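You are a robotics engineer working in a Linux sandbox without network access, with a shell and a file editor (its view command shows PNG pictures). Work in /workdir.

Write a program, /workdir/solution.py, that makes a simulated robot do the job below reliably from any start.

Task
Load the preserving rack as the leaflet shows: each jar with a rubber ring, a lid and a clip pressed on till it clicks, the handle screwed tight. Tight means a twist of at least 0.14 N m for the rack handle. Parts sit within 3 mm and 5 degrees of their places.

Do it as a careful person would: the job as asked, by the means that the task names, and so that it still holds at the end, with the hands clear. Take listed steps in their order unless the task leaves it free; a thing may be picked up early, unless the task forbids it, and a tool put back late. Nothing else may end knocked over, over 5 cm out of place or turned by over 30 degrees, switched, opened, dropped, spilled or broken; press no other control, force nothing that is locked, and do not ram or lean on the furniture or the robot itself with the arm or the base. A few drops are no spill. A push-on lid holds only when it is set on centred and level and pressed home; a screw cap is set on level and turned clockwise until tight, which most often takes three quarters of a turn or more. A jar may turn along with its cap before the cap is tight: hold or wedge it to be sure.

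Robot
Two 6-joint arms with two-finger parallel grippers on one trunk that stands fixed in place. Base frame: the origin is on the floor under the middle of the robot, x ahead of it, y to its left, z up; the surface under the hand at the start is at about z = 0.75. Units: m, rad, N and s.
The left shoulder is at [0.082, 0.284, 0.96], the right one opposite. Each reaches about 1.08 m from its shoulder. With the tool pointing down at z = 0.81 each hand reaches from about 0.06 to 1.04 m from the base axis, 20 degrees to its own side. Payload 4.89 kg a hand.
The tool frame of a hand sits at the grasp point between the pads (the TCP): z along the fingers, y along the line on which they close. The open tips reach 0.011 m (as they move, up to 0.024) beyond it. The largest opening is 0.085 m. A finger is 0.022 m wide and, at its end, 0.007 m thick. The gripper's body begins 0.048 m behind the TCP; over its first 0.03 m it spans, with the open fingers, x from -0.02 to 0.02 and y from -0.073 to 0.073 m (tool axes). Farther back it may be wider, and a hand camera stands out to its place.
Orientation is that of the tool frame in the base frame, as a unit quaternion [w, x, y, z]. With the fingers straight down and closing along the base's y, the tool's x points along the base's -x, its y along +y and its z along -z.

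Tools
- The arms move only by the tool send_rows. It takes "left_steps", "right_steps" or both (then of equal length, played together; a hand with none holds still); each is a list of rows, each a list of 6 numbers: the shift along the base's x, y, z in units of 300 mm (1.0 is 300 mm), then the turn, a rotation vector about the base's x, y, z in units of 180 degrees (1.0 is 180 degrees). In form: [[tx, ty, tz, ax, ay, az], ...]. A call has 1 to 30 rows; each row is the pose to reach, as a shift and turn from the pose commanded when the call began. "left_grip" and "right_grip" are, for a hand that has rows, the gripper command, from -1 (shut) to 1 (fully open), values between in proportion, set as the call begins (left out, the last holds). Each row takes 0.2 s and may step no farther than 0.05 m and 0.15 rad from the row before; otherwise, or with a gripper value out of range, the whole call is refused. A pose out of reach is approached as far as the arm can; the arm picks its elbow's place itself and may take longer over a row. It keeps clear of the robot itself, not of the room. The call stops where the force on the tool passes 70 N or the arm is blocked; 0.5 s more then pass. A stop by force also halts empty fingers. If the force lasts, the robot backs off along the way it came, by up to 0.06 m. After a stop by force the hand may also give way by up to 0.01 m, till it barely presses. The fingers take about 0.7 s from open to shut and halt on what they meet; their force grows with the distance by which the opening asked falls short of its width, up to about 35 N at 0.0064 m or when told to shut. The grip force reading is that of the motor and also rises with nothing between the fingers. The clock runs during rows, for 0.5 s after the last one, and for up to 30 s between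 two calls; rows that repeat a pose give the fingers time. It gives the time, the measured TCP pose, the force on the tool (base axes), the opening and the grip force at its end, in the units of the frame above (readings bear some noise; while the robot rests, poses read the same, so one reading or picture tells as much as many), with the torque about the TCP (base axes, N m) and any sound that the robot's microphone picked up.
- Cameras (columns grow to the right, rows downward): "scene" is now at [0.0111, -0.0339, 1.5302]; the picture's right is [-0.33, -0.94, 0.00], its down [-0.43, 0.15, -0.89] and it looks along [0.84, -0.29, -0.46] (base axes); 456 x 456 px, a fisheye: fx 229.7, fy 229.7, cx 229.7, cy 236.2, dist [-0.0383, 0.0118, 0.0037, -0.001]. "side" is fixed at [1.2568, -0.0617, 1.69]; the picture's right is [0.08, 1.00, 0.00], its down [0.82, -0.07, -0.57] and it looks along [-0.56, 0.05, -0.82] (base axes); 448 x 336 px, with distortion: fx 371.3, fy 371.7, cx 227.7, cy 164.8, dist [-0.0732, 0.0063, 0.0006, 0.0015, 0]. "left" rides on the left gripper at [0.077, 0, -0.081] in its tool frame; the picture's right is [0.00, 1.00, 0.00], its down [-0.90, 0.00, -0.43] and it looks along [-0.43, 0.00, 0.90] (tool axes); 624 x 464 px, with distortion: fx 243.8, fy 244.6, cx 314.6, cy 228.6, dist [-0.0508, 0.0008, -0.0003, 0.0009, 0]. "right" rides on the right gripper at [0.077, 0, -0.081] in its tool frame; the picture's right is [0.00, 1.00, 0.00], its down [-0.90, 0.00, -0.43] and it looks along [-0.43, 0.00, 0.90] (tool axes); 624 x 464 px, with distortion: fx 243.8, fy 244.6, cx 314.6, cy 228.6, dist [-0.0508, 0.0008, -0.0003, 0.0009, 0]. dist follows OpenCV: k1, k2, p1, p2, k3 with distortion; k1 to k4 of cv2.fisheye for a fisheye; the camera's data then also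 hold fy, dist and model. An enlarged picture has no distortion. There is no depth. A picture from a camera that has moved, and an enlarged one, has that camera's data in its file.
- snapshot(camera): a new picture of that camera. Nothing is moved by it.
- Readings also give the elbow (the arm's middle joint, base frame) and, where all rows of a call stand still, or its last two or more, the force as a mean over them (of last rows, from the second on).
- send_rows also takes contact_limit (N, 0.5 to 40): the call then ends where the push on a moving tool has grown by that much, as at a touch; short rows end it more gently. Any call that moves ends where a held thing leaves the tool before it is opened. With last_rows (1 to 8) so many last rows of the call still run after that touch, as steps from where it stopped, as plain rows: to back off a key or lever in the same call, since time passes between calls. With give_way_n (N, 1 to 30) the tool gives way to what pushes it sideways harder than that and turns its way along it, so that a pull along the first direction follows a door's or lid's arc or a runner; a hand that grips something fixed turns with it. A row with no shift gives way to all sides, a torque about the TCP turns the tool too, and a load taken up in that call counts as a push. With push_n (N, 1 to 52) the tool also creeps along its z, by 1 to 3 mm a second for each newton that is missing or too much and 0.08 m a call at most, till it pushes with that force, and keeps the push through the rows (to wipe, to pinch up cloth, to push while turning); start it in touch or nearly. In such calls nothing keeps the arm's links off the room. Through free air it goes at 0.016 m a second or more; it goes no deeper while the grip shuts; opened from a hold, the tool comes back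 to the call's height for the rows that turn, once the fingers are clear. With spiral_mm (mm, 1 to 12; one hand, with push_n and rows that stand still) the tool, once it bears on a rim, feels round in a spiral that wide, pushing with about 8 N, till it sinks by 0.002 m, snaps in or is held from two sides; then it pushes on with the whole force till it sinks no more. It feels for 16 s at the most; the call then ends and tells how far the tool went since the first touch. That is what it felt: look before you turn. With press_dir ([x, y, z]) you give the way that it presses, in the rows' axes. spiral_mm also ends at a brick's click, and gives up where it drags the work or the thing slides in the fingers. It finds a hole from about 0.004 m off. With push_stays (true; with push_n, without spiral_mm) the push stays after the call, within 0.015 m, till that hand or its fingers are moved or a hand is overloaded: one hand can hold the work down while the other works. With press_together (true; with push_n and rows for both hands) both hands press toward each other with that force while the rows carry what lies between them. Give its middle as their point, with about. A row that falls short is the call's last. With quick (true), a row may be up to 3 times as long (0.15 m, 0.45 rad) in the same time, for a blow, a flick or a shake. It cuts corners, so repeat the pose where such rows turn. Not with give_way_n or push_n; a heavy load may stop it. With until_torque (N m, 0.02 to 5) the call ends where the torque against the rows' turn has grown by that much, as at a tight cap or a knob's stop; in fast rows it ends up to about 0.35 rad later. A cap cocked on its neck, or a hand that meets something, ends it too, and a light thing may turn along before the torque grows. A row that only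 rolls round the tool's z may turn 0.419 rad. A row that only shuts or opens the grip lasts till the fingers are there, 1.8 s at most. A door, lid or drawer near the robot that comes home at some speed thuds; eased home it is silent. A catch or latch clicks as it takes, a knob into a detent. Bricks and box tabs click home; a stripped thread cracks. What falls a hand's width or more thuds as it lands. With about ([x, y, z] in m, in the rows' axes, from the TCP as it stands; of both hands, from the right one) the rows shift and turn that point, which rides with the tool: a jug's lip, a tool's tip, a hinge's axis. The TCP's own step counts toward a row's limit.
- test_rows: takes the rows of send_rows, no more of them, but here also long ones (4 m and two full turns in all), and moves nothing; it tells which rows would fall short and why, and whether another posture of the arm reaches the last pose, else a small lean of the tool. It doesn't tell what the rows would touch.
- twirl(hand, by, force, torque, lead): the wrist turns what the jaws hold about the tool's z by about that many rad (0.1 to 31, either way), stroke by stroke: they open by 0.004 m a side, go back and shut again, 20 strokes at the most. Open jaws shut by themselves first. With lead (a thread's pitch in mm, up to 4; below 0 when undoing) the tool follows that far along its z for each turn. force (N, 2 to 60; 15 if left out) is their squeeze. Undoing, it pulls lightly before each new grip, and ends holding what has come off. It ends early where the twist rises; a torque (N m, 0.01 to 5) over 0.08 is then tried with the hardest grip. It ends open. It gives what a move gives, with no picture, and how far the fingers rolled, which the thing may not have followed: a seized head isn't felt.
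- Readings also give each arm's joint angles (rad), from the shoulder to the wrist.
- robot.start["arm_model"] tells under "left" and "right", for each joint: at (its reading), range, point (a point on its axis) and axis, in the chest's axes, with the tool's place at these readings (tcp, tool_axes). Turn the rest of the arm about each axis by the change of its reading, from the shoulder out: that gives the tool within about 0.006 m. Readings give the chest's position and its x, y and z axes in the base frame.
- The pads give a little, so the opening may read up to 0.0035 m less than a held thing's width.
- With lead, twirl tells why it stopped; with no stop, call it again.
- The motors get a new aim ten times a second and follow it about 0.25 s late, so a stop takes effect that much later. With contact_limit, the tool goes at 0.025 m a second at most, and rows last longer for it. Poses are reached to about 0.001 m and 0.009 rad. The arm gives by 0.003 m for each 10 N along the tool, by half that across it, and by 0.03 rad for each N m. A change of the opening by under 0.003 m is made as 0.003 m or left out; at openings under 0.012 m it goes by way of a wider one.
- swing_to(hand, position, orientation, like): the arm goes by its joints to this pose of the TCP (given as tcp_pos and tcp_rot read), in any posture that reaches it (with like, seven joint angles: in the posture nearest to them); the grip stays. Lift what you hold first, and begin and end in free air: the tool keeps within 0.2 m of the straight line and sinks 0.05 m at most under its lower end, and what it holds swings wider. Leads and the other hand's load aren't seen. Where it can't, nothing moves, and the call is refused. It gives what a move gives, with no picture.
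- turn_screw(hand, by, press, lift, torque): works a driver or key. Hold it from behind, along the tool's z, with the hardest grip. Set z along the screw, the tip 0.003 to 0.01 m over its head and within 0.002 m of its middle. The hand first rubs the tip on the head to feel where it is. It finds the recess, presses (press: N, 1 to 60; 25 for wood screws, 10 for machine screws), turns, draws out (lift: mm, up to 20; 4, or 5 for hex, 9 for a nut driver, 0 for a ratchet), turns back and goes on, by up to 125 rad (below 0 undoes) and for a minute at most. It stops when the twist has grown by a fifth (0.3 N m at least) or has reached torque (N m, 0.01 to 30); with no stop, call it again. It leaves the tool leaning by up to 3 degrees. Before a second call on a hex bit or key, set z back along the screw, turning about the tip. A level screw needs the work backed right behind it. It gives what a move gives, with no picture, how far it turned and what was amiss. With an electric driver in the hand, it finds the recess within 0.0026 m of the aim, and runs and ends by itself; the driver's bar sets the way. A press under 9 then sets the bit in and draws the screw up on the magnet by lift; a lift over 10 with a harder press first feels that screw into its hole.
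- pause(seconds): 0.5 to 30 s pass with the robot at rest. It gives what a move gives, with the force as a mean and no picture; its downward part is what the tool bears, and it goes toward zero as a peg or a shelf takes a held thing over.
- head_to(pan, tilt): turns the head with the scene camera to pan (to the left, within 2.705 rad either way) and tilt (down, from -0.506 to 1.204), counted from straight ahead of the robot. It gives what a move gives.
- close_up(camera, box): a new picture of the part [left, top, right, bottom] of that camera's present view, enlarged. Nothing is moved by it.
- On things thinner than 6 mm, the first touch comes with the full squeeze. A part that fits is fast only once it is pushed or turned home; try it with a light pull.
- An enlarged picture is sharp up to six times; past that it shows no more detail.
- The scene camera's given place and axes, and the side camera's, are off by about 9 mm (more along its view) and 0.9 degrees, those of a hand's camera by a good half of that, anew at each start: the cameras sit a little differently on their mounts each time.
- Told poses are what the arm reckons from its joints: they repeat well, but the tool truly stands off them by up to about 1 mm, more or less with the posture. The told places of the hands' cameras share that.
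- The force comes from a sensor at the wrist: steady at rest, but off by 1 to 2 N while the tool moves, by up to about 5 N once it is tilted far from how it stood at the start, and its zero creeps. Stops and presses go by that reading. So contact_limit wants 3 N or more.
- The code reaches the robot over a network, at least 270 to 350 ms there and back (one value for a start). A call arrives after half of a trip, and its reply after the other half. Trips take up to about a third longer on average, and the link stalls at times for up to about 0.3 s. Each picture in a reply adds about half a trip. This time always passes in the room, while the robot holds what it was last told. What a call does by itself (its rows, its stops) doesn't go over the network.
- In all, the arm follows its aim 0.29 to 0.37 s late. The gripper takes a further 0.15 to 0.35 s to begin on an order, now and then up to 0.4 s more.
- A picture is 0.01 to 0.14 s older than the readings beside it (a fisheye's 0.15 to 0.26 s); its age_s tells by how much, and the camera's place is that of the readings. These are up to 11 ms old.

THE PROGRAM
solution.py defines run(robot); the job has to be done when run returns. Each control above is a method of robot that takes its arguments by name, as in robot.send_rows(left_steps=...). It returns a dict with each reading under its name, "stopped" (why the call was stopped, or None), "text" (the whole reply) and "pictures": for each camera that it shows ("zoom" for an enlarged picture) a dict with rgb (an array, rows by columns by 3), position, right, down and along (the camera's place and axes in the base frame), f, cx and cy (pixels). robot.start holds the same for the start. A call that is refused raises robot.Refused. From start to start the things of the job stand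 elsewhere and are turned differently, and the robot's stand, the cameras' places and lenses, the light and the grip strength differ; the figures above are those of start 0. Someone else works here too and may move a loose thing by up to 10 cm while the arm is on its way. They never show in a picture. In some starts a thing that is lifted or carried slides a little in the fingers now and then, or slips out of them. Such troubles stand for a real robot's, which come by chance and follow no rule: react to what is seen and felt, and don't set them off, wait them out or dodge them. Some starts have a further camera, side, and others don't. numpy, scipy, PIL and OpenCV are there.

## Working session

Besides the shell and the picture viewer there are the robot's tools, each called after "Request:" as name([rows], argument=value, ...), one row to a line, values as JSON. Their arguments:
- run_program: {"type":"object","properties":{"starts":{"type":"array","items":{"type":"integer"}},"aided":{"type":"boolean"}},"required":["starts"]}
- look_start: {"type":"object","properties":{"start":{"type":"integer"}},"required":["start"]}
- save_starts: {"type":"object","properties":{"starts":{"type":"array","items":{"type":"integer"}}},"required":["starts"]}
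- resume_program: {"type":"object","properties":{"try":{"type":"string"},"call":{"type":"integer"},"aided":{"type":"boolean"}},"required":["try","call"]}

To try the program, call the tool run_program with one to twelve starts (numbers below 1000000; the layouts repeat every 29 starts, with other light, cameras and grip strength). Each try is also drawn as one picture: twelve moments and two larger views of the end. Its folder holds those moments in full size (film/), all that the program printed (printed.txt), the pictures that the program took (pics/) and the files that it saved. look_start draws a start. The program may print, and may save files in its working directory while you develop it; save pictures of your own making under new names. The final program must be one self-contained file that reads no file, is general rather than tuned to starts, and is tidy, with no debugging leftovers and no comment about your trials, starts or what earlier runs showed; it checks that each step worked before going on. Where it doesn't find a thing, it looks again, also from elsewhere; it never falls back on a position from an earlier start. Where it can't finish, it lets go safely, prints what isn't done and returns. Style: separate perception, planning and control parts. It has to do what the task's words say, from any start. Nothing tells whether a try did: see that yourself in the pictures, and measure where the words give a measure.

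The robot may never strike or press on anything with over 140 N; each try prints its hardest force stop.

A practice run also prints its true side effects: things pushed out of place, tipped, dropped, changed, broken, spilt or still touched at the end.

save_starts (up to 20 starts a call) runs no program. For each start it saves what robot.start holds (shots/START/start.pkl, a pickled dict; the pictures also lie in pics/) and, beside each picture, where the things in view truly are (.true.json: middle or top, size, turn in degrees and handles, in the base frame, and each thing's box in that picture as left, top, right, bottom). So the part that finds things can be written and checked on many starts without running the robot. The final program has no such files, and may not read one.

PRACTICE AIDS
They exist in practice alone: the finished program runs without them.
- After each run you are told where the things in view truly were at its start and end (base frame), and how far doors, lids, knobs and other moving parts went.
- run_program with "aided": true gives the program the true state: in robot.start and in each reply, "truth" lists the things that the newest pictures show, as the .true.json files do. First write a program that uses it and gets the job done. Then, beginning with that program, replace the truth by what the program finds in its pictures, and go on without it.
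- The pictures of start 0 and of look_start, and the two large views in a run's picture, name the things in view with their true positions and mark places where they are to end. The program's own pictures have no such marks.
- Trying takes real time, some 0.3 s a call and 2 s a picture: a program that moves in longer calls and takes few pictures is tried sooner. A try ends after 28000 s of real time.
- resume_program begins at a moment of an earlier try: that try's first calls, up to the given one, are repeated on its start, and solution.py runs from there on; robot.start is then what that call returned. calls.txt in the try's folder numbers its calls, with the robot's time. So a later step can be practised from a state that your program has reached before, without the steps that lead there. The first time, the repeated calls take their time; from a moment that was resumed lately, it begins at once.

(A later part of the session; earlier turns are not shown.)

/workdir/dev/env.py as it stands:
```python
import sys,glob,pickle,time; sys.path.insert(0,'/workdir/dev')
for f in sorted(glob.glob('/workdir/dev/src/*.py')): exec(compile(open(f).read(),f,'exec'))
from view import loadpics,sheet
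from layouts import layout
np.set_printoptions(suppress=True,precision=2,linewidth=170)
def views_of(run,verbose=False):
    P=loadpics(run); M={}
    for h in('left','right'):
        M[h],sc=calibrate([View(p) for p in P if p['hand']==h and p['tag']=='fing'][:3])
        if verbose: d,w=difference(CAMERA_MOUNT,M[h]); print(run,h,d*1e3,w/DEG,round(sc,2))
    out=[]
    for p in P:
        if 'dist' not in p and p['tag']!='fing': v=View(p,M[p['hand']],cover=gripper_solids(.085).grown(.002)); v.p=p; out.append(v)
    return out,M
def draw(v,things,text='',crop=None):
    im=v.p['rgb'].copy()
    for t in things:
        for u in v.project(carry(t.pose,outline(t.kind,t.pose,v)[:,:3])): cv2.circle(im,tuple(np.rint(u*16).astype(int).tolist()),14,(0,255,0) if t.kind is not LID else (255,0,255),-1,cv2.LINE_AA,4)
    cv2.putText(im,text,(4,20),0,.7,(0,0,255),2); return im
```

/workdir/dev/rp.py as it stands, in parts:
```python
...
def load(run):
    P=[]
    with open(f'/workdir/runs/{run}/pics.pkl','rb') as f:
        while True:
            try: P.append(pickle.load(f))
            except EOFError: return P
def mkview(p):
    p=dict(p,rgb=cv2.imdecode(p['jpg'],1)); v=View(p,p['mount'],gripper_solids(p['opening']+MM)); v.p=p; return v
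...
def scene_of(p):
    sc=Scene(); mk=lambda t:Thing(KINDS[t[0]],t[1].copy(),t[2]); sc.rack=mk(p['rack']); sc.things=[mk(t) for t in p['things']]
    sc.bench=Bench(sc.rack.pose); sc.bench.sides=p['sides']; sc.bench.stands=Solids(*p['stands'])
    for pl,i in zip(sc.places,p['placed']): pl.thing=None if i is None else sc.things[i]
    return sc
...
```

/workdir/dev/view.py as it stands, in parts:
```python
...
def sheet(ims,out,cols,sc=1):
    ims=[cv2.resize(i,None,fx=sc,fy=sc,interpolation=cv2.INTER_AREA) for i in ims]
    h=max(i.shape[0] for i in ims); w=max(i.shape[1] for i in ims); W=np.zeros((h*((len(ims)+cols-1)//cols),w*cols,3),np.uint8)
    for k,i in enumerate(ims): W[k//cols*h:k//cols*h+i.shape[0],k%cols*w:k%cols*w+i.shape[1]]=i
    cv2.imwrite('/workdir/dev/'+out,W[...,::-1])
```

```bash
cd /workdir/runs/013_start3; sed -n '150,$p' log.txt | grep -v '^          ' | grep -v 'survey' | grep -v 'changed by as much' | cut -c1-150 | awk 'NR<=135'
```

```text
 659.6   hold True 53.8
 663.5     # 400 send_rows  [ 674.5 -333.4  888.9] F [-0.1, 0.9, 0.1] w 0.0006 stopped in row 4 (right hand): the held thing left the tool; the comman
 663.5 !! lid 1: the right arm was stopped on its way
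 755.8   again p309 True lid (638.3,-354.5,768.5) t0 s0.83 d[-0.1 -0.7  0. ] r0.0 err[-0.7  0.5  0.5] tt0
 755.8 MOVE lid 1 #469 right grip 3 (636.1,-354.5,786.1) t7 y180 to place c-0.5
 764.4   feel (636.1,-354.5,786.1) t7 y180 short 0.3 False 1.3N off [-0.  -0.2]
 768.3   hold True 53.8
 774.7   held p310 True s0.69 d[-1.6  0.1 -0.2] r5.3 err[-2.1  0.3 -0.1] tt0
 774.7   mark p311 True d[-0.4 -0.1  0.3] r0.0 err[-0.8 -0.4  1.5] tt0
 777.6   held p312 True s0.72 d[ 0.4  0.3 -0.5] r0.4 err[-2.1  1.  -0.8] tt5
 777.6   mark p313 True d[0.1 0.3 0.1] r0.0 err[-0.7 -0.2  1.6] tt0
 783.9   feel (876.0,-34.6,871.8) t2 y179 short -0.3 True 0.8N off [0.2 0.4]
 791.1   seated p314 s0.70 d[-0.3 -0.  -0.6] t3.4 err[-2.  -0.2  1.4] tt0
 794.8   again p315 True lid (867.3,-351.0,768.5) t0 s0.83 d[-0.1 -0.2  0. ] r0.0 err[-0.7  0.   0.5] tt0
 794.8 MOVE lid 2 #490 right grip 1 (867.3,-351.0,784.9) t0 y180 to place c-0.7
 803.5   feel (867.3,-351.0,784.9) t0 y180 short -0.5 False 0.4N off [ 0.  -0.5]
 807.5   hold True 53.8
 812.7   held p316 True s0.65 d[-1.   0.  -0.3] r5.1 err[-1.3 -0.  -0.5] tt0
 812.7   mark p317 True d[-0.3 -0.2  0.8] r0.0 err[-0.7  0.2  1.5] tt0
 815.7   held p318 True s0.68 d[ 0.3  0.2 -0.6] r0.3 err[-1.1  0.6 -0.5] tt5
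 815.7   mark p319 True d[0.2 0.1 0. ] r0.0 err[-0.5  0.3  1.5] tt0
 822.0   feel (877.8,-126.4,869.9) t5 y180 short -0.2 True 0.9N off [-0.2  0.2]
 829.0   seated p320 s0.63 d[ 0.7 -0.3 -2.9] t5.4 err[ 0.2  0.  -0.9] tt0
 829.0 !! lid 2: it does not sit well
 833.2   again p321 True lid (874.7,-125.8,852.0) t3 s0.64 d[-1.6  0.2  2. ] r2.4 err[-1.3  0.2  1. ] tt0
 833.2 MOVE lid 2 #511 right grip 0 (873.7,-125.8,869.9) t3 y180 to place c1.4
 842.8   feel (873.7,-125.8,869.9) t3 y180 short -0.2 False 0.8N off [ 0.4 -0.3]
 846.8   hold True 53.8
 850.1   held p322 True s0.65 d[-0.1 -0.3 -1.5] r2.8 err[-1.7 -0.2 -0.1] tt3
 850.1   mark p323 True d[-0.4 -0.2  0.1] r0.0 err[-0.9  0.1  1.6] tt0
 856.4   feel (876.4,-125.8,872.6) t3 y179 short -0.6 False 3.9N off [0.1 0.6]
 863.9   seated p324 s0.66 d[0.1 1.  0. ] t0.0 err[-1.8  0.1  2.2] tt0
 867.5   again p325 True lid (749.1,-365.0,768.5) t0 s0.82 d[-0.3 -0.5  0. ] r0.0 err[-0.9 -0.   0.5] tt0
 867.5 MOVE lid 3 #529 right grip 1 (749.1,-365.0,784.9) t0 y180 to place c-0.7
 876.1   feel (749.1,-365.0,784.9) t0 y180 short -0.2 False 0.9N off [0.3 0. ]
 879.9   hold True 53.8
 885.6   held p326 True s0.54 d[-0.8  0.5 -0.2] r4.9 err[-1.4  0.3 -0.5] tt0
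 885.6   mark p327 True d[-0.1  0.1  0.2] r0.0 err[-1.1 -0.1  1. ] tt0
 891.9   feel (786.4,-34.6,869.0) t5 y180 short -0.4 False 3.8N off [0.1 0.1]
 899.1   seated p328 None
 899.1 !! lid 3: it is not to be seen in its place
 982.4   again p375 True lid (952.9,-425.8,763.9) t16 s0.82 d[ 3.5 -1.7 -2.9] r5.9 err[-1.1  0.2 -0.1] tt17
 985.8   again p376 True lid (952.2,-425.1,763.4) t14 s0.77 d[-0.7  0.7 -0.5] r5.3 err[-1.8  0.9 -0.6] tt17
 985.8 MOVE lid 3 #600 right grip 3 (951.1,-428.6,780.7) t12 y162 to place c0.0
 994.7   feel (951.1,-428.6,780.7) t12 y162 short 0.2 False 0.6N off [-0.1 -0.5]
 998.7   hold True 53.8
1005.0   held p377 False s0.77 d[0. 0. 0.] r0.0 err[-2.  -0.3 -0.9] tt6
1005.0   mark p378 True d[ 0.  -0.2  0.3] r0.0 err[-1.1 -0.3  1.3] tt0
1010.2   feel (781.9,-35.0,870.8) t7 y-168 short 12.4 True 0.8N off [0.8 0. ]
1013.4   held p379 False s0.77 d[0. 0. 0.] r0.0 err[-1.7  0.5 -1.1] tt2
1013.4   mark p380 True d[-0.  -0.   0.1] r0.0 err[-1.1 -0.3  1.4] tt0
1018.5   feel (781.9,-35.1,870.9) t7 y-168 short 11.8 True 1.5N off [1.  0.7]
1021.6   held p381 False s0.77 d[0. 0. 0.] r0.0 err[-1.6 -0.1 -0.7] tt2
1021.6   mark p382 True d[-0.1 -0.2 -0.2] r0.0 err[-1.2 -0.5  1.2] tt0
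1026.6   feel (781.8,-35.3,870.8) t7 y-168 short 11.5 True 2.3N off [0.8 1. ]
1028.3 !! lid 3: the lid does not go down
1031.8   held p383 True s0.77 d[-1.1  0.1  0.4] r4.3 err[-2.1  0.7 -0.2] tt2
1037.6   feel (559.7,-0.3,774.2) t4 y147 short -0.1 True 0.2N off [-0.  0.]
1121.6   again p431 True lid (563.2,-1.5,756.5) t0 s0.89 d[ 2.1 -1.1  0. ] r0.0 err[1.2 0.5 0.5] tt0
1121.6 MOVE lid 3 #684 left grip 1 (563.2,-1.5,772.9) t0 y-90 to place c-0.4
1130.2   feel (563.2,-1.5,772.9) t0 y-90 short -0.4 False 0.3N off [-0.1 -0.2]
1134.2   hold True 53.8
1139.8   held p432 True s0.71 d[0.6 0.1 0.4] r0.6 err[0.7 0.2 0.6] tt0
1139.8   mark p433 True d[2.4 0.4 0.5] r0.0 err[ 1.3 -0.1  1.8] tt0
1144.8   feel (785.6,-34.4,869.2) t0 y-91 short 11.7 True 1.6N off [-0.5 -0. ]
1148.0   held p434 True s0.71 d[ 0.  -0.   0.4] r0.8 err[0.7 0.8 0.5] tt0
1148.0   mark p435 True d[ 0.1 -0.3  0.4] r0.0 err[ 1.4 -0.5  2.2] tt0
1153.0   feel (785.7,-34.6,869.2) t0 y-92 short 11.6 True 1.9N off [ 0.1 -0.7]
1156.2   held p436 True s0.71 d[ 0.1  0.2 -0. ] r0.5 err[1.5 0.4 0.2] tt0
1156.2   mark p437 True d[-0.2  0.3  0.2] r0.0 err[ 1.2 -0.2  2.4] tt0
1159.3   held p438 True s0.72 d[-0.1 -0.6  0. ] r0.3 err[1.3 0.5 0.9] tt1
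1159.3   mark p439 True d[ 0.2 -0.2  0.3] r0.0 err[ 1.4 -0.4  2.7] tt0
1164.4   feel (785.8,-34.3,869.7) t0 y-77 short 11.3 True 1.7N off [-0.   0.7]
1166.1 !! lid 3: the lid does not go down
1169.8   held p440 True s0.75 d[ 0.1 -0.3  1.4] r5.2 err[ 1.1 -0.4 -0. ] tt0
1169.8 !! putting aside: the lid can't be put there as it is held
1261.6   again p493 True lid (556.9,16.4,756.5) t0 s0.83 d[ 1.7 -0.5  0. ] r0.0 err[0.9 0.4 0.5] tt0
1261.6 MOVE lid 3 #773 left grip 1 (556.9,16.4,772.9) t0 y-120 to place c-0.3
1270.4   feel (556.9,16.4,772.9) t0 y-120 short 0.6 False 1.1N off [-0.   0.6]
1274.2   hold True 53.1
1279.5   held p494 True s0.72 d[ 0.2 -0.2  0.5] r0.8 err[1.  1.  0.5] tt0
1279.5   mark p495 True d[-0.1  0.3  0.4] r0.0 err[ 1.3 -0.1  3.1] tt0
1284.7   feel (786.3,-33.1,871.1) t1 y-121 short 10.6 True 1.5N off [0.6 0.1]
1288.3   held p496 True s0.72 d[0.1 0.  0. ] r0.2 err[0.9 0.4 0.3] tt0
1288.3   mark p497 True d[-0.4  1.   0.4] r0.0 err[0.9 0.9 3.5] tt0
1291.5   held p498 True s0.70 d[ 0.2 -0.6  0.4] r0.4 err[1.6 0.1 0.6] tt1
1291.5   mark p499 True d[ 0.4 -1.3 -0.4] r0.0 err[ 1.3 -0.5  3.1] tt0
1296.4   held p500 True s0.65 d[ 0.6  0.9 -0.2] r0.7 err[1.7 0.5 0.7] tt0
1296.4   mark p501 True d[-0.3  0.3 -0.6] r0.0 err[ 1.  -0.2  2.5] tt0
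1303.0   feel (785.9,-33.6,870.3) t1 y-106 short 11.5 True 1.1N off [-0.1 -0.8]
1306.2   held p502 True s0.72 d[-0.4 -0.8 -0.4] r1.2 err[1.3 0.2 1. ] tt0
1306.2   mark p503 True d[-0.3  1.   0.5] r0.0 err[0.7 0.9 3. ] tt0
1310.0   held p504 True s0.72 d[0.5 0.1 0.5] r0.1 err[1.1 0.1 1.2] tt1
1310.0   mark p505 True d[ 0.3 -1.2 -0.2] r0.0 err[ 1.  -0.3  2.8] tt0
1315.0   feel (786.5,-33.3,870.5) t2 y-135 short 11.3 True 0.6N off [0.3 0.2]
1316.7 !! lid 3: the lid does not go down
1320.0   held p506 True s0.77 d[-0.6 -0.7 -0.2] r4.3 err[ 0.6 -0.5  0.5] tt0
1324.8   held p507 True s0.77 d[0.8 0.5 0.1] r0.8 err[0.3 0.1 0.4] tt4
1327.5   held p508 True s0.76 d[-0.5 -0.4  0.2] r0.7 err[0.  0.4 1.2] tt4
1335.3   feel (561.4,22.9,772.4) t6 y-120 short 2.8 True 0.8N off [ 0.  -0.9]
1421.9   again p558 True lid (561.1,20.4,756.5) t0 s0.89 d[ 1.6 -0.4  0. ] r0.0 err[1.1 0.4 0.5] tt0
1421.9 MOVE lid 3 #873 left grip 1 (561.1,20.4,772.9) t0 y-90 to place c-0.3
1431.2   feel (561.1,20.4,772.9) t0 y-90 short 0.1 False 0.4N off [0.8 0.4]
1435.1   hold True 52.8
1440.4   held p559 True s0.68 d[1.5 0.1 0.8] r0.3 err[1.5 0.6 0.4] tt1
1440.4   mark p560 True d[ 0.3 -0.3 -0.1] r0.0 err[ 1.3 -0.6  2.7] tt0
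1443.7   held p561 True s0.69 d[ 0.1 -0.2  0.3] r0.5 err[ 0.8 -0.2  1.2] tt0
1443.7   mark p562 True d[-0.1 -0.   0. ] r0.0 err[ 1.2 -0.7  2.8] tt0
1447.5   held p563 True s0.69 d[-0.3  0.1 -0.5] r0.5 err[1.1 0.7 0.5] tt0
1447.5   mark p564 True d[0.4 0.2 0.2] r0.0 err[ 1.5 -0.5  2.9] tt0
1452.4   feel (785.9,-34.1,870.4) t0 y-75 short 10.9 True 1.8N off [0.1 0. ]
1456.0   held p565 True s0.68 d[-0.3 -0.2 -0.3] r1.0 err[1.  0.6 0.5] tt0
1456.0   mark p566 True d[-0.2  0.1 -0.3] r0.0 err[ 1.4 -0.4  2.7] tt0
1460.9   held p567 True s0.69 d[ 0.2  0.1 -0.6] r0.4 err[1.3 0.2 1.2] tt1
1460.9   mark p568 True d[-0.4  0.   0. ] r0.0 err[ 1.  -0.4  2.7] tt0
1465.9   feel (785.7,-33.9,871.0) t0 y-120 short 11.6 True 2.0N off [-0.  -0.4]
1470.7   held p569 True s0.67 d[ 0.1 -0.2 -0.8] r0.4 err[1.3 0.5 0.4] tt0
1470.7   mark p570 True d[ 0.4 -0.2  0.2] r0.0 err[ 1.4 -0.6  2.9] tt0
1475.9   feel (785.8,-34.1,872.0) t0 y-74 short 10.9 True 1.3N off [-0.1  0.4]
1477.7 !! lid 3: the lid does not go down
1481.0   held p571 True s0.74 d[ 0.8 -1.3  0.4] r3.4 err[ 1.7 -0.9  0.8] tt0
1483.6   held p572 True s0.72 d[-0.5  1.1 -0.9] r1.1 err[ 0.9 -0.4  0.2] tt4
1488.5   held p573 True s0.78 d[-0.  -0.   1.4] r0.9 err[ 0.6 -0.2  0.8] tt5
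1500.5   feel (558.8,18.1,773.2) t4 y45 short 3.2 True 1.4N off [ 0.4 -0.2]
1503.9   held p574 True s0.72 d[ 0.8 -0.8 -1.5] r1.0 err[ 1.5  0.5 -0.5] tt4
1509.2   feel (557.9,18.6,774.7) t5 y45 short 1.8 True 1.8N off [0.4 0.2]
1600.0   again p623 True lid (560.6,19.5,756.5) t0 s0.91 d[ 1.8 -1.2  0. ] r0.0 err[ 1.6 -0.5  0.5] tt0
1603.3   again p624 True lid (560.7,19.3,756.5) t0 s0.89 d[ 0.1 -0.2  0. ] r0.0 err[ 1.7 -0.7  0.5] tt0
1606.2   again p625 True lid (560.8,19.8,756.5) t0 s0.89 d[0.  0.5 0. ] r0.0 err[ 1.8 -0.2  0.5] tt0
1606.2 MOVE lid 3 #983 left grip 1 (560.8,19.8,772.9) t0 y150 to place c-0.1
1616.0   feel (560.8,19.8,772.9) t0 y150 short 0.1 False 1.0N off [0.6 0.6]
1620.0   hold True 54.1
1625.4   held p626 True s0.61 d[-0.3  1.4  1.3] r0.6 err[1.  0.7 1.6] tt0
1625.4   mark p627 True d[-0.2  0.7 -0.4] r0.0 err[1.2 0.1 2.4] tt0
1633.8   held p628 True s0.73 d[ 1.  -0.8 -0.6] r0.3 err[0.9 0.6 1.3] tt1
```

```bash
cd /workdir/runs/013_start3; grep '!!' log.txt | awk '{$1="";print}' | uniq -c | cut -c1-100; head -20 calls.txt; ls pics | wc -l; ls -la --time-style=full-iso pics | sed -n '4,6p;1000,1002p'; df -h /workdir | tail -1
```

```text
      1  !! jar 1: the right arm was stopped on its way
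      1  !! jar 4: the jar is no longer where it was
      1  !! lid 1: the right arm was stopped on its way
      1  !! lid 2: it does not sit well
      1  !! lid 3: it is not to be seen in its place
      2  !! lid 3: the lid does not go down
      1  !! putting aside: the lid can't be put there as it is held
      4  !! lid 3: the lid does not go down
      1  !! putting aside: the lid can't be put there as it is held
      1  !! lid 4: it is not to be seen in its place
      6  !! lid 4: no lid is in sight and within reach
      1  !! clip 1: the right arm was stopped on its way
      6  !! clip 1: the clip does not go down
      1  !! clip 2: the fingers did not get hold of the clip
      1  !! clip 2: the left arm was stopped on its way
      1  !! clip 2: the right arm was stopped on its way
      2  !! clip 2: the clip does not go down
      1  !! clip 2: the right arm was stopped on its way
      1  !! clip 2: the clip can't be put there as it is held
      1  !! putting aside: the clip can't be put there as it is held
      6  !! handle: the handle does not go down
      1  !! handle: the right arm was stopped on its way
      1  !! Not done: lid 3, lid 4, clip 1, clip 2, clip 3, clip 4, handle
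1 2.4 s send_rows
2 2.9 s close_up
3 3.5 s close_up
4 4.1 s close_up
5 8.4 s send_rows
6 8.8 s close_up
7 9.4 s close_up
8 9.9 s close_up
9 15.2 s send_rows
10 15.6 s close_up
11 16.9 s close_up
12 17.8 s close_up
13 18.9 s close_up
14 19.7 s close_up
15 20.5 s close_up
16 21.4 s close_up
17 22.3 s close_up
18 23.3 s close_up
19 24.2 s close_up
20 25.3 s close_up
4234
-rw-r--r-- 1 agent agent    272 1970-01-01 00:00:00.000000000 +0000 000_left.json
-rw-r--r-- 1 agent agent 424650 1970-01-01 00:00:00.000000000 +0000 000_left.png
-rw-r--r-- 1 agent agent    275 1970-01-01 00:00:00.000000000 +0000 000_right.json
-rw-r--r-- 1 agent agent    198 1970-01-01 00:00:00.000000000 +0000 1514_zoom.json
-rw-r--r-- 1 agent agent 268625 1970-01-01 00:00:00.000000000 +0000 1514_zoom.png
-rw-r--r-- 1 agent agent    198 1970-01-01 00:00:00.000000000 +0000 1515_zoom.json
/dev/vda        252G  3.6G   78G   5% /
```

```bash
cd /workdir/runs/013_start3; rm -rf pics; grep -v '^          ' log.txt | grep -v 'survey' | grep -v 'changed by as much' | cut -c1-140 > /tmp/l.txt; n=$(grep -n 'MOVE clip 1' /tmp/l.txt | head -1 | cut -d: -f1); sed -n "$((n-1)),$((n+50))p" /tmp/l.txt; echo ...; n=$(grep -n 'MOVE handle' /tmp/l.txt | head -1 | cut -d: -f1); sed -n "$((n-1)),$((n+18))p" /tmp/l.txt; grep -n -i 'snap\|heard' /tmp/l.txt | head
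```

```text
2561.9   again p1071 True clip (829.5,235.7,769.0) t90 s0.53 d[1.1 0.9 0. ] r0.1 err[2.5 1.7 0. ] tt90
2561.9 MOVE clip 1 #1557 left grip 12 (801.6,223.7,790.0) t30 y-157 to aside(560.0,20.0,770.4) t0 c10.6
2572.1   feel (801.6,223.7,790.0) t30 y-157 short 1.3 False 1.8N off [ 0.  -0.6]
2576.0   hold True 22.1
2584.8   held p1072 True s0.56 d[-0.4 -0.7 -1.8] r0.9 err[-0.3 -1.7 -3.3] tt0
2590.7   feel (575.0,35.5,802.9) t59 y-135 short -2.3 False 3.2N off [ 0.  -0.2]
2606.2   again p1073 True clip (560.1,21.0,770.4) t0 s0.53 d[0.  1.3 2.3] r179.6 err[-0.9 -0.   0.4] tt0
2606.2 MOVE clip 1 #1573 right grip 3 (558.1,19.0,804.4) t8 y-135 to place c0.2
2615.1   feel (558.1,19.0,804.4) t8 y-135 short 0.7 False 0.8N off [-0.9  0.3]
2618.1   hold True 22.1
2623.9   held p1074 True s0.61 d[-0.4  1.3  0.3] r2.0 err[-1.   0.   0.5] tt0
2623.9   mark p1075 True d[-0.6  0.2 -0. ] r0.0 err[-2.6  0.   1.4] tt0
2630.4   feel (872.6,-33.9,888.8) t7 y180 short 0.6 True 1.7N off [0. 0.]
2634.2     # 1586 send_rows 14 [872.6 -33.6 888.3] F [-0.8, 0.3, 14.2] w 0.0221
2636.6     # 1587 send_rows 22 [872.8 -33.8 888. ] F [-2.4, 1.5, 21.1] w 0.0221
2639.1     # 1588 send_rows 30 [873.  -33.4 887.2] F [-5.3, -1.0, 29.6] w 0.0221 heard: snap
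2644.5 !! clip 1: the right arm was stopped on its way
2730.8   again p1124 True clip (738.1,208.5,769.0) t90 s0.63 d[-0.4 -0.7  0. ] r0.2 err[ 1.1 -0.5  0. ] tt90
2730.8 MOVE clip 1 #1645 left grip 12 (732.3,238.2,790.0) t30 y101 to aside(560.0,20.0,770.4) t0 c10.5
2740.1   feel (732.3,238.2,790.0) t30 y101 short -0.3 False 0.5N off [ 0.5 -0.1]
2743.2   hold True 22.1
2753.6   held p1125 True s0.54 d[ 9.5  5.9 -1.7] r27.6 err[ 9.9  6.6 -2.3] tt1
2756.8   held p1126 True s0.55 d[-4.8 -7.5  2.4] r25.3 err[ 2.2 -0.3 -4.3] tt28
2760.0   held p1127 True s0.55 d[0.2 1.1 1. ] r3.4 err[ 3.5  1.6 -2.6] tt4
2765.8   feel (544.8,5.5,804.9) t56 y44 short -1.8 False 3.4N off [-0.7 -0.3]
2784.5   again p1128 True clip (554.7,17.3,770.4) t0 s0.55 d[-4.7 -2.4  1.7] r0.2 err[-0.3  0.3  0.4] tt0
2784.5 MOVE clip 1 #1667 right grip 3 (552.7,15.3,804.4) t8 y-135 to place c0.1
2794.1   feel (552.7,15.3,804.4) t8 y-135 short 0.1 False 0.5N off [-0.8 -0.1]
2797.3   hold True 22.1
2803.1   held p1129 True s0.64 d[-0.1  1.2  0.4] r1.7 err[-0.8  0.4  0.4] tt0
2803.1   mark p1130 True d[-1.7  0.4  0.2] r0.0 err[-2.3  0.4  1.6] tt0
2807.9   feel (870.0,-33.9,888.4) t7 y179 short 25.4 True 1.8N off [0.2 0.4]
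2811.2   held p1131 True s0.65 d[-0.2 -0.4 -0.4] r0.7 err[-0.6  0.1  0.2] tt1
2811.2   mark p1132 True d[-0.  -0.1 -0. ] r0.0 err[-2.3  0.3  1.6] tt0
2815.9   feel (869.8,-33.6,888.8) t8 y179 short 25.1 True 1.0N off [-0.2  0.2]
2819.0   held p1133 True s0.65 d[-0.2  0.1  0.9] r2.0 err[-0.3  0.6  1.4] tt1
2819.0   mark p1134 True d[ 0.   0.2 -0. ] r0.0 err[-2.3  0.4  1.6] tt0
2823.8   feel (871.2,-33.5,887.9) t6 y180 short 26.0 True 1.1N off [0.1 0.7]
2825.4 !! clip 1: the clip does not go down
2829.4   held p1135 True s0.62 d[ 0.7  0.1 -1.4] r2.5 err[ 0.3  0.5 -1.1] tt2
2835.0   feel (556.2,19.7,805.0) t8 y180 short -0.5 True 1.1N off [ 0.2 -0.4]
2923.9   again p1179 True clip (560.0,19.6,770.4) t0 s0.49 d[ 0.1 -0.4  0. ] r0.0 err[-0.   0.6  0.4] tt0
2923.9 MOVE clip 1 #1748 right grip 3 (557.1,19.6,804.4) t8 y179 to place c0.4
2932.9   feel (557.1,19.6,804.4) t8 y179 short 0.2 False 0.9N off [-0.4  0.2]
2936.3   hold True 22.1
2942.0   held p1180 True s0.63 d[-0.1  0.5  0.2] r1.2 err[-0.7  0.2 -0.3] tt0
2942.0   mark p1181 True d[-0.1 -0.2  0.1] r0.0 err[-2.4  0.3  1.7] tt0
2946.7   feel (870.0,-33.6,888.7) t7 y180 short 25.2 True 1.2N off [0.4 0.5]
2950.0   held p1182 True s0.64 d[ 0.1 -0.1  0. ] r0.7 err[-0.5 -0.   0.5] tt1
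2950.0   mark p1183 True d[ 0.  -0.1  0.1] r0.0 err[-2.3  0.1  1.7] tt0
2954.8   feel (869.9,-33.8,888.7) t7 y179 short 25.1 True 0.9N off [0.4 0.2]
2958.0   held p1184 True s0.65 d[-0.  -0.1 -0.2] r0.7 err[-0.9 -0.3 -0.1] tt1
...
4669.2   again p1784 True handle (674.7,-80.1,881.6) t0 s0.58 d[ 0.2 -0.3  0. ] r0.0 
4669.2 MOVE handle #2702 right grip 0 (674.7,-80.1,895.5) t0 y180 to place c-0.5
4677.8   feel (674.7,-80.1,895.5) t0 y180 short -0.2 False 0.7N off [-0.  -0.4]
4681.1   hold True 28.2
4686.1   held p1785 True s0.62 d[ 0.3 -0.   0.2] r1.1 
4686.1   mark p1786 True d[-1.9 -0.  -0.9] r0.3 
4691.1   feel (829.5,-80.3,912.4) t1 y179 short 6.9 True 1.1N off [0.8 0.4]
4694.4   held p1787 True s0.63 d[ 0.3  0.4 -0.3] r0.2 
4694.4   mark p1788 True d[ 0.2 -0.1 -0.1] r0.0 
4699.4   feel (829.4,-80.9,912.6) t1 y179 short 6.6 True 1.7N off [-0.5  0.6]
4702.5   held p1789 True s0.62 d[-0.3 -0.   0.3] r0.1 
4702.5   mark p1790 True d[-0.2  0.3 -0. ] r0.0 
4707.5   feel (829.5,-80.5,912.3) t1 y179 short 6.9 True 1.1N off [0.  0.4]
4709.1 !! handle: the handle does not go down
4713.3   held p1791 True s0.64 d[ 0.6 -0.3 -0.5] r0.3 
4718.6   feel (539.4,-80.5,883.7) t1 y180 short -0.3 True 0.8N off [ 0.2 -0.4]
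4803.6   again p1831 True handle (536.2,-80.1,869.6) t0 s0.56 d[ 0.8 -1.2  0. ] r0.0 
4803.6 MOVE handle #2779 right grip 0 (536.2,-80.1,883.5) t0 y180 to place c-0.4
4812.1   feel (536.2,-80.1,883.5) t0 y180 short -0.2 False 0.9N off [-0.1 -0.4]
4815.9   hold True 28.2
296:2639.1     # 1588 send_rows 30 [873.  -33.4 887.2] F [-5.3, -1.0, 29.6] w 0.0221 heard: snap
428:3854.1     # 2256 send_rows  [ 931.8  234.6 1006.5] F [3.0, 0.0, 1.7] w 0.0 heard: thud stopped in row 8 (left hand): the held thing left th
445:4018.5     # 2337 send_rows 30 [ 876.1 -126.1  884.9] F [-5.0, 0.5, 29.7] w 0.0221 heard: snap
496:4474.3     # 2589 send_rows  [718.6 -17.5 929.1] F [-1.4, 2.4, -0.3] w 0.0 heard: thud stopped in row 8 (right hand): the held thing left th
```

View /workdir/runs/013_start3/film.png

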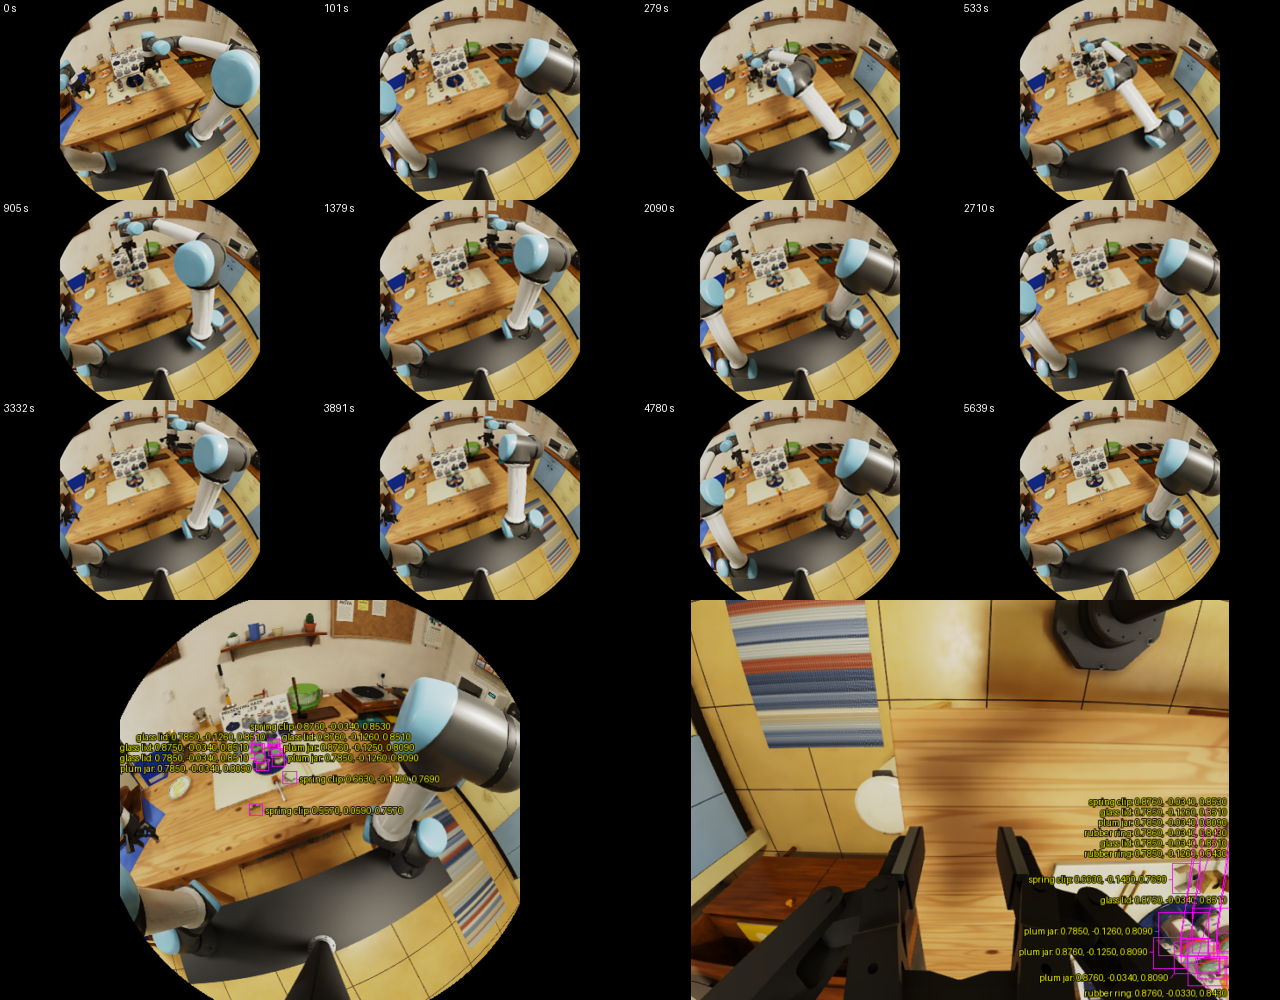

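```bash
cd /workdir/dev; cat view.py; cat > /tmp/a.py <<'E'
exec(open('/workdir/dev/rp.py').read())
P=load('013_start3'); keep=[p for p in P if p['tag']!='survey' or p['i']<310]
with open('/workdir/runs/013_start3/all.pkl','wb') as f:
    for p in P: pickle.dump(p,f)
with open('/workdir/runs/013_start3/pics.pkl','wb') as f:
    for p in keep: pickle.dump(p,f)
I={p['i']:p for p in keep}
sheet([mkview(I[i]).p['rgb'] for i in (310,326,320,328,377,1785)],'a.png',3,1)
E
python3 /tmp/a.py
```

```text
import sys,pickle,cv2,numpy as np
def loadpics(run):
    P=pickle.load(open(f'/workdir/runs/{run}/pics.pkl','rb'))
    for p in P:
        if 'png' in p: p['rgb']=cv2.imdecode(p['png'],1)
    return P
def sheet(ims,out,cols,sc=1):
    ims=[cv2.resize(i,None,fx=sc,fy=sc,interpolation=cv2.INTER_AREA) for i in ims]
    h=max(i.shape[0] for i in ims); w=max(i.shape[1] for i in ims); W=np.zeros((h*((len(ims)+cols-1)//cols),w*cols,3),np.uint8)
    for k,i in enumerate(ims): W[k//cols*h:k//cols*h+i.shape[0],k%cols*w:k%cols*w+i.shape[1]]=i
    cv2.imwrite('/workdir/dev/'+out,W[...,::-1])
```

View /workdir/dev/a.png

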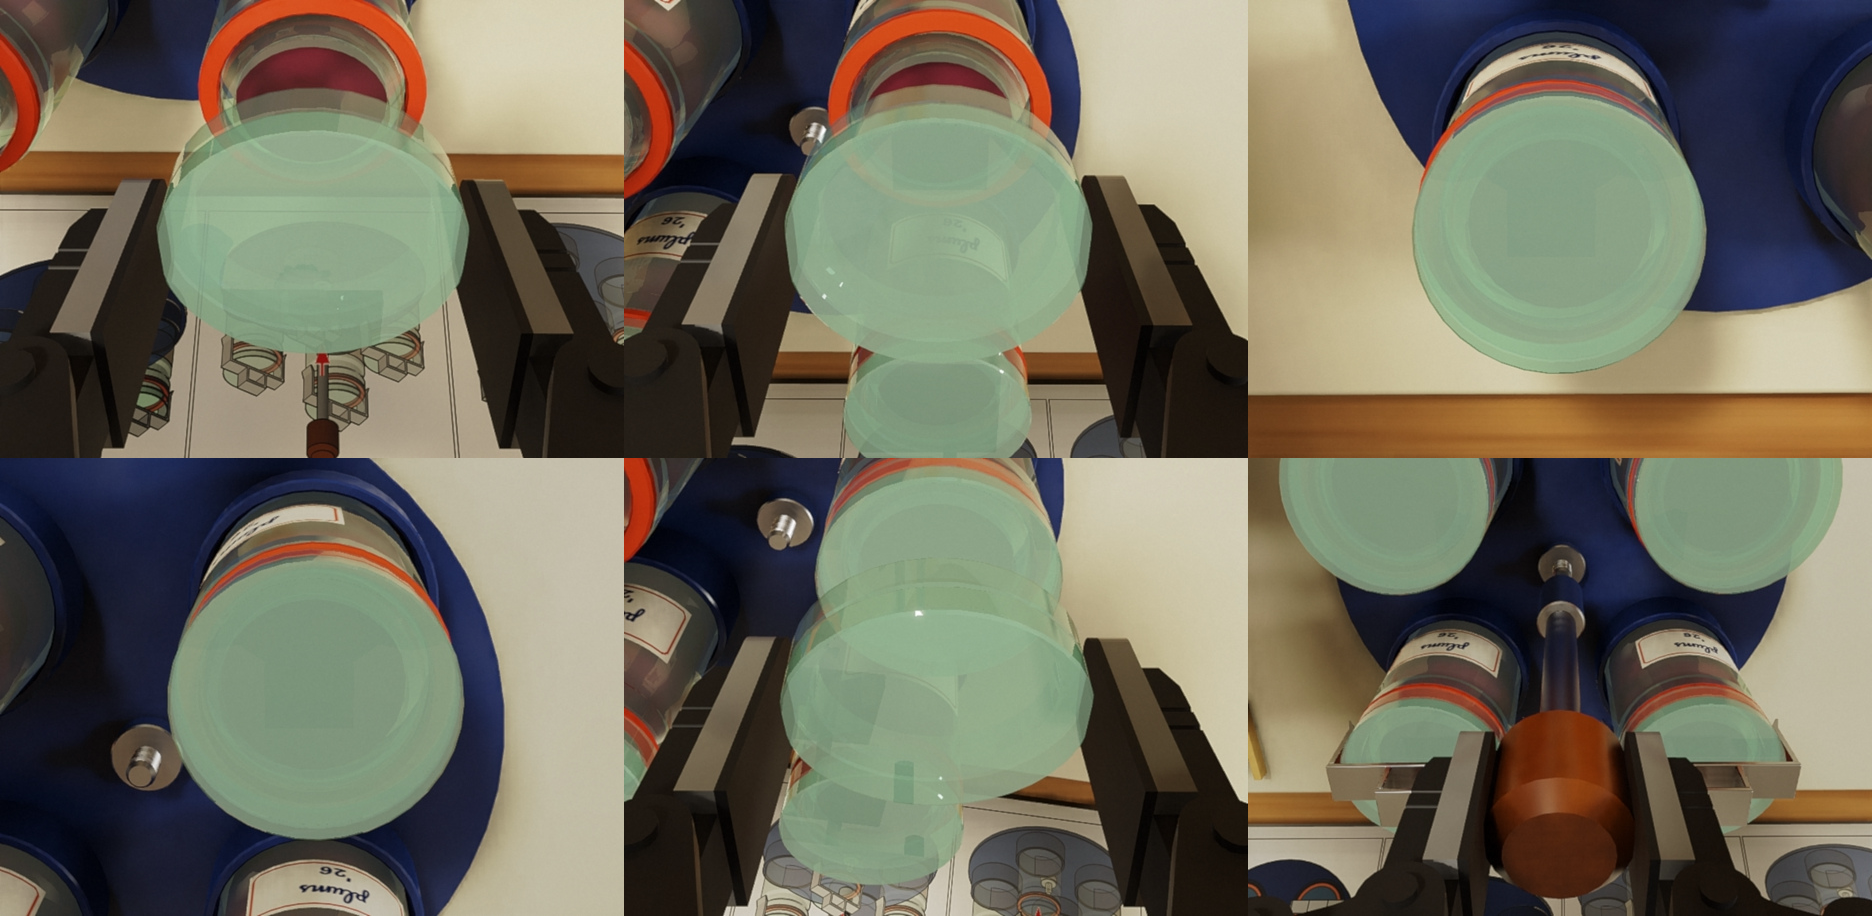

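```bash
cd /workdir/runs/013_start3; grep -n 'left th' /tmp/l.txt | cut -d: -f1 | tail -n +3 | while read n; do sed -n "$((n-5)),$((n+4))p" /tmp/l.txt; echo; done; grep -n 'did not get hold' /tmp/l.txt | cut -d: -f1 | while read n; do sed -n "$((n-5)),$((n+3))p" /tmp/l.txt; done;  grep -n "can't be put there" /tmp/l.txt | cut -d: -f1 | tail -2 | head -1| while read n; do sed -n "$((n-7)),$((n+2))p" /tmp/l.txt; done
```

```text
3751.0 !! clip 2: the fingers did not get hold of the clip
3837.1   again p1492 True clip (949.0,242.7,769.0) t90 s0.59 d[-1.6 -0.5  0. ] r0.1 err[1.  0.7 0. ] tt90
3837.1 MOVE clip 2 #2249 left grip 12 (947.3,273.0,790.0) t30 y93 to aside(520.0,-100.0,770.4) t0 c10.5
3846.2   feel (947.3,273.0,790.0) t30 y93 short -0.3 False 0.4N off [0.4 0.3]
3849.4   hold True 22.1
3854.1     # 2256 send_rows  [ 931.8  234.6 1006.5] F [3.0, 0.0, 1.7] w 0.0 heard: thud stopped in row 8 (left hand): the held thing left th
3854.1 !! clip 2: the left arm was stopped on its way
3939.1   again p1534 True clip (1006.0,295.3,757.0) t90 s0.64 d[0.8 0.4 0. ] r0.2 err[3.  1.3 0. ] tt90
3939.1 MOVE clip 2 #2305 left grip 12 (977.8,284.0,778.0) t30 y-158 to aside(520.0,-100.0,770.4) t0 c10.9
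3949.0   feel (977.8,284.0,778.0) t30 y-158 short 1.3 False 3.0N off [0.4 0.2]

4368.8   feel (559.2,19.2,809.3) t5 y-180 short 1.0 True 0.9N off [ 0.5 -0. ]
4456.8   again p1692 True clip (560.2,19.4,770.4) t0 s0.47 d[-0. -1.  0.] r0.4 err[-0.8  0.4  0.4] tt0
4456.8 MOVE clip 2 #2582 right grip 1 (560.2,19.4,803.1) t0 y-180 to place c1.1
4466.5   feel (560.2,19.4,803.1) t0 y-180 short 0.6 False 0.9N off [ 0.5 -0.6]
4469.8   hold True 22.1
4474.3     # 2589 send_rows  [718.6 -17.5 929.1] F [-1.4, 2.4, -0.3] w 0.0 heard: thud stopped in row 8 (right hand): the held thing left th
4474.3 !! clip 2: the right arm was stopped on its way
4558.2   again p1740 True clip (693.9,5.2,769.0) t90 s0.63 d[ 2.  -0.8 -0. ] r0.6 err[1.9 0.2 0. ] tt90
4558.2 MOVE clip 2 #2643 left grip 17 (713.9,4.7,787.8) t0 y179 to aside(560.0,60.0,757.0) t90 c19.1
4568.3   feel (713.9,4.7,787.8) t0 y179 short 0.0 False 0.8N off [ 0.7 -0.4]

5526.6   feel (541.0,-81.9,884.3) t1 y-76 short -0.5 True 1.0N off [-0.1 -0.2]
5614.3   again p2113 True handle (541.1,-84.3,869.6) t0 s0.67 d[ 1.  -0.2  0. ] r0.0 
5614.3 MOVE handle #3235 right grip 0 (541.1,-84.3,885.0) t0 y-75 to place c0.6
5622.9   feel (541.1,-84.3,885.0) t0 y-75 short -0.2 False 0.4N off [-0.   0.1]
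5626.2   hold True 28.2
5630.0     # 3242 send_rows  [ 595.7  -75.3 1005.2] F [-1.6, 2.2, -0.1] w 0.0 stopped in row 5 (right hand): the held thing left the tool; t
5630.0 !! handle: the right arm was stopped on its way
5638.8 !! Not done: lid 3, lid 4, clip 1, clip 2, clip 3, clip 4, handle

3642.9   feel (547.9,-31.6,801.0) t32 y120 short 1.1 True 1.9N off [ 0.1 -0. ]
3733.5   again p1450 True clip (541.7,-21.9,757.0) t90 s0.67 d[ 0.7 -1.4 -0. ] r0.1 err[ 0.7 -0.9  0. ] tt90
3733.5 MOVE clip 2 #2193 right grip 12 (557.0,-48.1,778.0) t30 y-60 to aside(560.0,20.0,770.4) t0 c10.4
3743.2   feel (557.0,-48.1,778.0) t30 y-60 short 0.6 False 0.5N off [ 0.4 -0.9]
3746.7   hold False 0.0
3751.0 !! clip 2: the fingers did not get hold of the clip
3837.1   again p1492 True clip (949.0,242.7,769.0) t90 s0.59 d[-1.6 -0.5  0. ] r0.1 err[1.  0.7 0. ] tt90
3837.1 MOVE clip 2 #2249 left grip 12 (947.3,273.0,790.0) t30 y93 to aside(520.0,-100.0,770.4) t0 c10.5
3846.2   feel (947.3,273.0,790.0) t30 y93 short -0.3 False 0.4N off [0.4 0.3]
4474.3     # 2589 send_rows  [718.6 -17.5 929.1] F [-1.4, 2.4, -0.3] w 0.0 heard: thud stopped in row 8 (right hand): the held thing left th
4474.3 !! clip 2: the right arm was stopped on its way
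4558.2   again p1740 True clip (693.9,5.2,769.0) t90 s0.63 d[ 2.  -0.8 -0. ] r0.6 err[1.9 0.2 0. ] tt90
4558.2 MOVE clip 2 #2643 left grip 17 (713.9,4.7,787.8) t0 y179 to aside(560.0,60.0,757.0) t90 c19.1
4568.3   feel (713.9,4.7,787.8) t0 y179 short 0.0 False 0.8N off [ 0.7 -0.4]
4571.5   hold True 22.1
4576.6   held p1741 True s0.69 d[-0.1 -0.8 -0.3] r4.2 err[1.8 0.4 0.4] tt86
4576.6 !! clip 2: the clip can't be put there as it is held
4576.6 !! putting aside: the clip can't be put there as it is held
4669.2   again p1784 True handle (674.7,-80.1,881.6) t0 s0.58 d[ 0.2 -0.3  0. ] r0.0 
```

```bash
cd /workdir/runs/013_start3; awk '$1>3590 && $1<3645' /tmp/l.txt; echo; awk '$1>3949 && $1<4370' /tmp/l.txt | grep -v mark; grep -A14 '^375[0-9].* survey\|^376[0-9].* survey' log.txt | grep clip; cd ../../dev; cat > /tmp/a.py <<'E'
exec(open('/workdir/dev/rp.py').read())
I={p['i']:p for p in load('013_start3')}
ims=[]
for i in (1071,1072,1125,1126,1450,1074):
    v=mkview(I[i]); sc=scene_of(I[i]); ims.append(draw(v,[sc.things[I[i]['subject']]],str(i)))
sheet(ims,'a.png',3,.8)
E
python3 /tmp/a.py
```

```text
3600.7   held p1399 True s0.67 d[-0.9  1.   0. ] r1.1 err[-0.4 -0.4 -0. ] tt1
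3600.7   mark p1400 False d[0. 0. 0.] r0.0 err[-2.3  0.5  1.7] tt0
3611.5   held p1401 True s0.66 d[-0.4  1.  -3.3] r1.0 err[0.3 0.5 1.2] tt1
3611.5   mark p1402 False d[0. 0. 0.] r0.0 err[-2.3  0.5  1.7] tt0
3616.2   feel (872.3,-34.4,889.6) t1 y0 short 26.2 True 1.7N off [-0.2 -0.2]
3618.0 !! clip 1: the clip does not go down
3622.1   held p1403 True s0.60 d[-0.7  0.1  0.1] r1.3 err[-0.8  0.5  1.5] tt1
3633.4   held p1404 True s0.58 d[-0.4  0.9 -0.3] r1.6 err[-0.2  0.1  1.6] tt2
3635.9   held p1405 True s0.61 d[ 2.5 -4.4  1.8] r32.6 err[ 1.2 -4.2  2.8] tt1
3642.9   feel (547.9,-31.6,801.0) t32 y120 short 1.1 True 1.9N off [ 0.1 -0. ]

3952.3   hold True 22.1
3962.9   held p1535 True s0.62 d[ 0.3 -0.8 -2.8] r0.8 err[ 0.7 -0.8 -3.4] tt0
3968.6   feel (531.5,-78.7,802.9) t60 y-121 short -3.3 False 0.6N off [0.4 0.2]
3983.7   again p1536 True clip (519.8,-98.5,770.4) t0 s0.50 d[-0.6  1.3  3.2] r180.0 err[-0.2  0.5  0.4] tt0
3983.7 MOVE clip 2 #2322 right grip 1 (519.8,-98.5,803.1) t0 y-120 to place c0.4
3993.3   feel (519.8,-98.5,803.1) t0 y-120 short -0.2 False 0.3N off [0.1 0.1]
3996.6   hold True 22.1
4003.2   held p1537 True s0.64 d[-0.4  0.6  0.8] r1.9 err[-0.3  0.9  0.9] tt0
4009.7   feel (875.8,-126.1,886.8) t2 y-179 short 0.2 True 1.2N off [-0.2 -0.2]
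4013.5     # 2335 send_rows 14 [ 876.  -126.   886.4] F [-1.0, 2.0, 13.4] w 0.0221
4016.1     # 2336 send_rows 22 [ 876.  -125.8  886. ] F [-2.1, 0.8, 20.8] w 0.0221
4018.5     # 2337 send_rows 30 [ 876.1 -126.1  884.9] F [-5.0, 0.5, 29.7] w 0.0221 heard: snap
4023.6 !! clip 2: the right arm was stopped on its way
4108.8   again p1584 True clip (572.2,29.3,757.0) t90 s0.68 d[ 0.7 -1.   0. ] r0.3 err[0.2 0.3 0. ] tt90
4108.8 MOVE clip 2 #2392 right grip 22 (574.7,25.5,773.5) t30 y-57 to aside(560.0,40.0,770.4) t0 c13.7
4117.8   feel (574.7,25.5,773.5) t30 y-57 short -0.4 False 0.8N off [-0.4  0.1]
4121.6   hold True 63.4
4129.6   held p1585 True s0.56 d[-1.   0.3 -0.2] r0.6 err[-0.8  0.6 -0.3] tt0
4132.2   held p1586 True s0.52 d[-0.1 -0.5 -1.5] r1.7 err[-0.5 -0.3 -1.7] tt0
4134.9   held p1587 True s0.52 d[0.1 0.3 1. ] r0.6 err[-0.7  0.1 -0.5] tt2
4149.7   feel (563.7,24.7,775.5) t59 y104 short 0.2 True 1.2N off [ 0.7 -0.1]
4159.6   again p1588 True clip (559.0,40.6,770.4) t0 s0.47 d[-1.6  0.8 -0.2] r179.9 err[-1.   0.6  0.4] tt0
4159.6 MOVE clip 2 #2412 right grip 0 (559.0,40.6,803.1) t0 y105 to place c0.9
4168.5   feel (559.0,40.6,803.1) t0 y105 short 0.1 False 0.8N off [-0.1  0.5]
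4171.6   hold True 22.1
4178.2   held p1589 True s0.64 d[0.5 0.6 0.3] r2.2 err[-0.3  0.3  0.7] tt0
4182.9   feel (874.0,-126.2,887.5) t1 y-179 short 24.9 True 0.5N off [-0.2 -0.4]
4186.1   held p1591 True s0.65 d[ 0.1 -0.2  0.3] r0.3 err[-0.7  0.4  0.2] tt2
4190.8   feel (874.1,-126.1,887.2) t2 y-179 short 25.1 True 1.0N off [-0.7 -0.5]
4194.0   held p1593 True s0.66 d[-0.1 -0.1  0. ] r0.1 err[ 0.1 -0.   0.6] tt2
4198.8   feel (874.1,-126.0,887.2) t2 y-179 short 25.1 True 2.0N off [ 0.2 -1.1]
4200.5 !! clip 2: the clip does not go down
4204.4   held p1595 True s0.60 d[-0.2  0.1 -2.1] r1.9 err[-0.8 -0.1  1.5] tt2
4208.7   held p1596 True s0.60 d[ 1.7 -5.8 -0.4] r30.3 err[ 1.8 -5.2  0.7] tt3
4212.2   held p1597 True s0.58 d[-1.2  4.9  2.1] r31.4 err[-0.5 -0.9  0.5] tt33
4219.5   feel (560.1,0.7,805.8) t2 y135 short 0.8 True 1.0N off [-0.2  0.6]
4309.1   again p1639 True clip (559.9,2.0,770.4) t0 s0.53 d[ 0.5 -0.3  0. ] r0.2 err[-0.1  0.   0.4] tt0
4309.1 MOVE clip 2 #2496 right grip 3 (561.8,0.0,804.4) t8 y-45 to place c0.8
4318.7   feel (561.8,0.0,804.4) t8 y-45 short 0.7 False 0.3N off [0.3 0.1]
4321.8   hold True 22.1
4331.8   held p1640 True s0.66 d[-0.1  0.6 -4.9] r3.0 err[-0.8  0.7  0. ] tt2
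4334.3   held p1642 True s0.65 d[-0.1 -0.1  0.1] r0.6 err[-0.6  0.3  0.6] tt2
4338.9   feel (873.3,-125.8,894.5) t6 y-180 short 24.8 True 1.8N off [-0.6 -0.1]
4342.0   held p1644 True s0.64 d[ 0.3 -0.1  0.1] r0.1 err[-0.3  0.4  0.6] tt1
4346.7   feel (872.9,-125.6,894.4) t6 y-180 short 24.9 True 1.4N off [-0.  -0.2]
4349.8   held p1646 True s0.64 d[-0.2 -0.2  0.2] r0.3 err[-0.3  0.5  0.2] tt1
4354.5   feel (873.2,-125.6,894.1) t5 y-180 short 25.2 True 1.4N off [-0.1 -0.5]
4356.1 !! clip 2: the clip does not go down
4360.0   held p1648 True s0.57 d[-0.  -0.2  0.9] r1.9 err[-0.4 -0.1  0.9] tt1
4363.2   held p1649 True s0.63 d[-0.4  0.4 -0.7] r2.0 err[-0.7  0.3  1.2] tt3
4368.8   feel (559.2,19.2,809.3) t5 y-180 short 1.0 True 0.9N off [ 0.5 -0. ]
          clip (571.8,30.4,757.0) t90 s0.79 
          clip (662.7,-139.2,769.0) t90 s0.51
          clip (950.6,243.2,769.0) t90 s0.58
3837.1   again p1492 True clip (949.0,242.7,769.0) t90 s0.59 d[-1.6 -0.5  0. ] r0.1 err[1.  0.7 0. ] tt90
3837.1 MOVE clip 2 #2249 left grip 12 (947.3,273.0,790.0) t30 y93 to aside(520.0,-100.0,770.4) t0 c10.5
3854.1 !! clip 2: the left arm was stopped on its way
```

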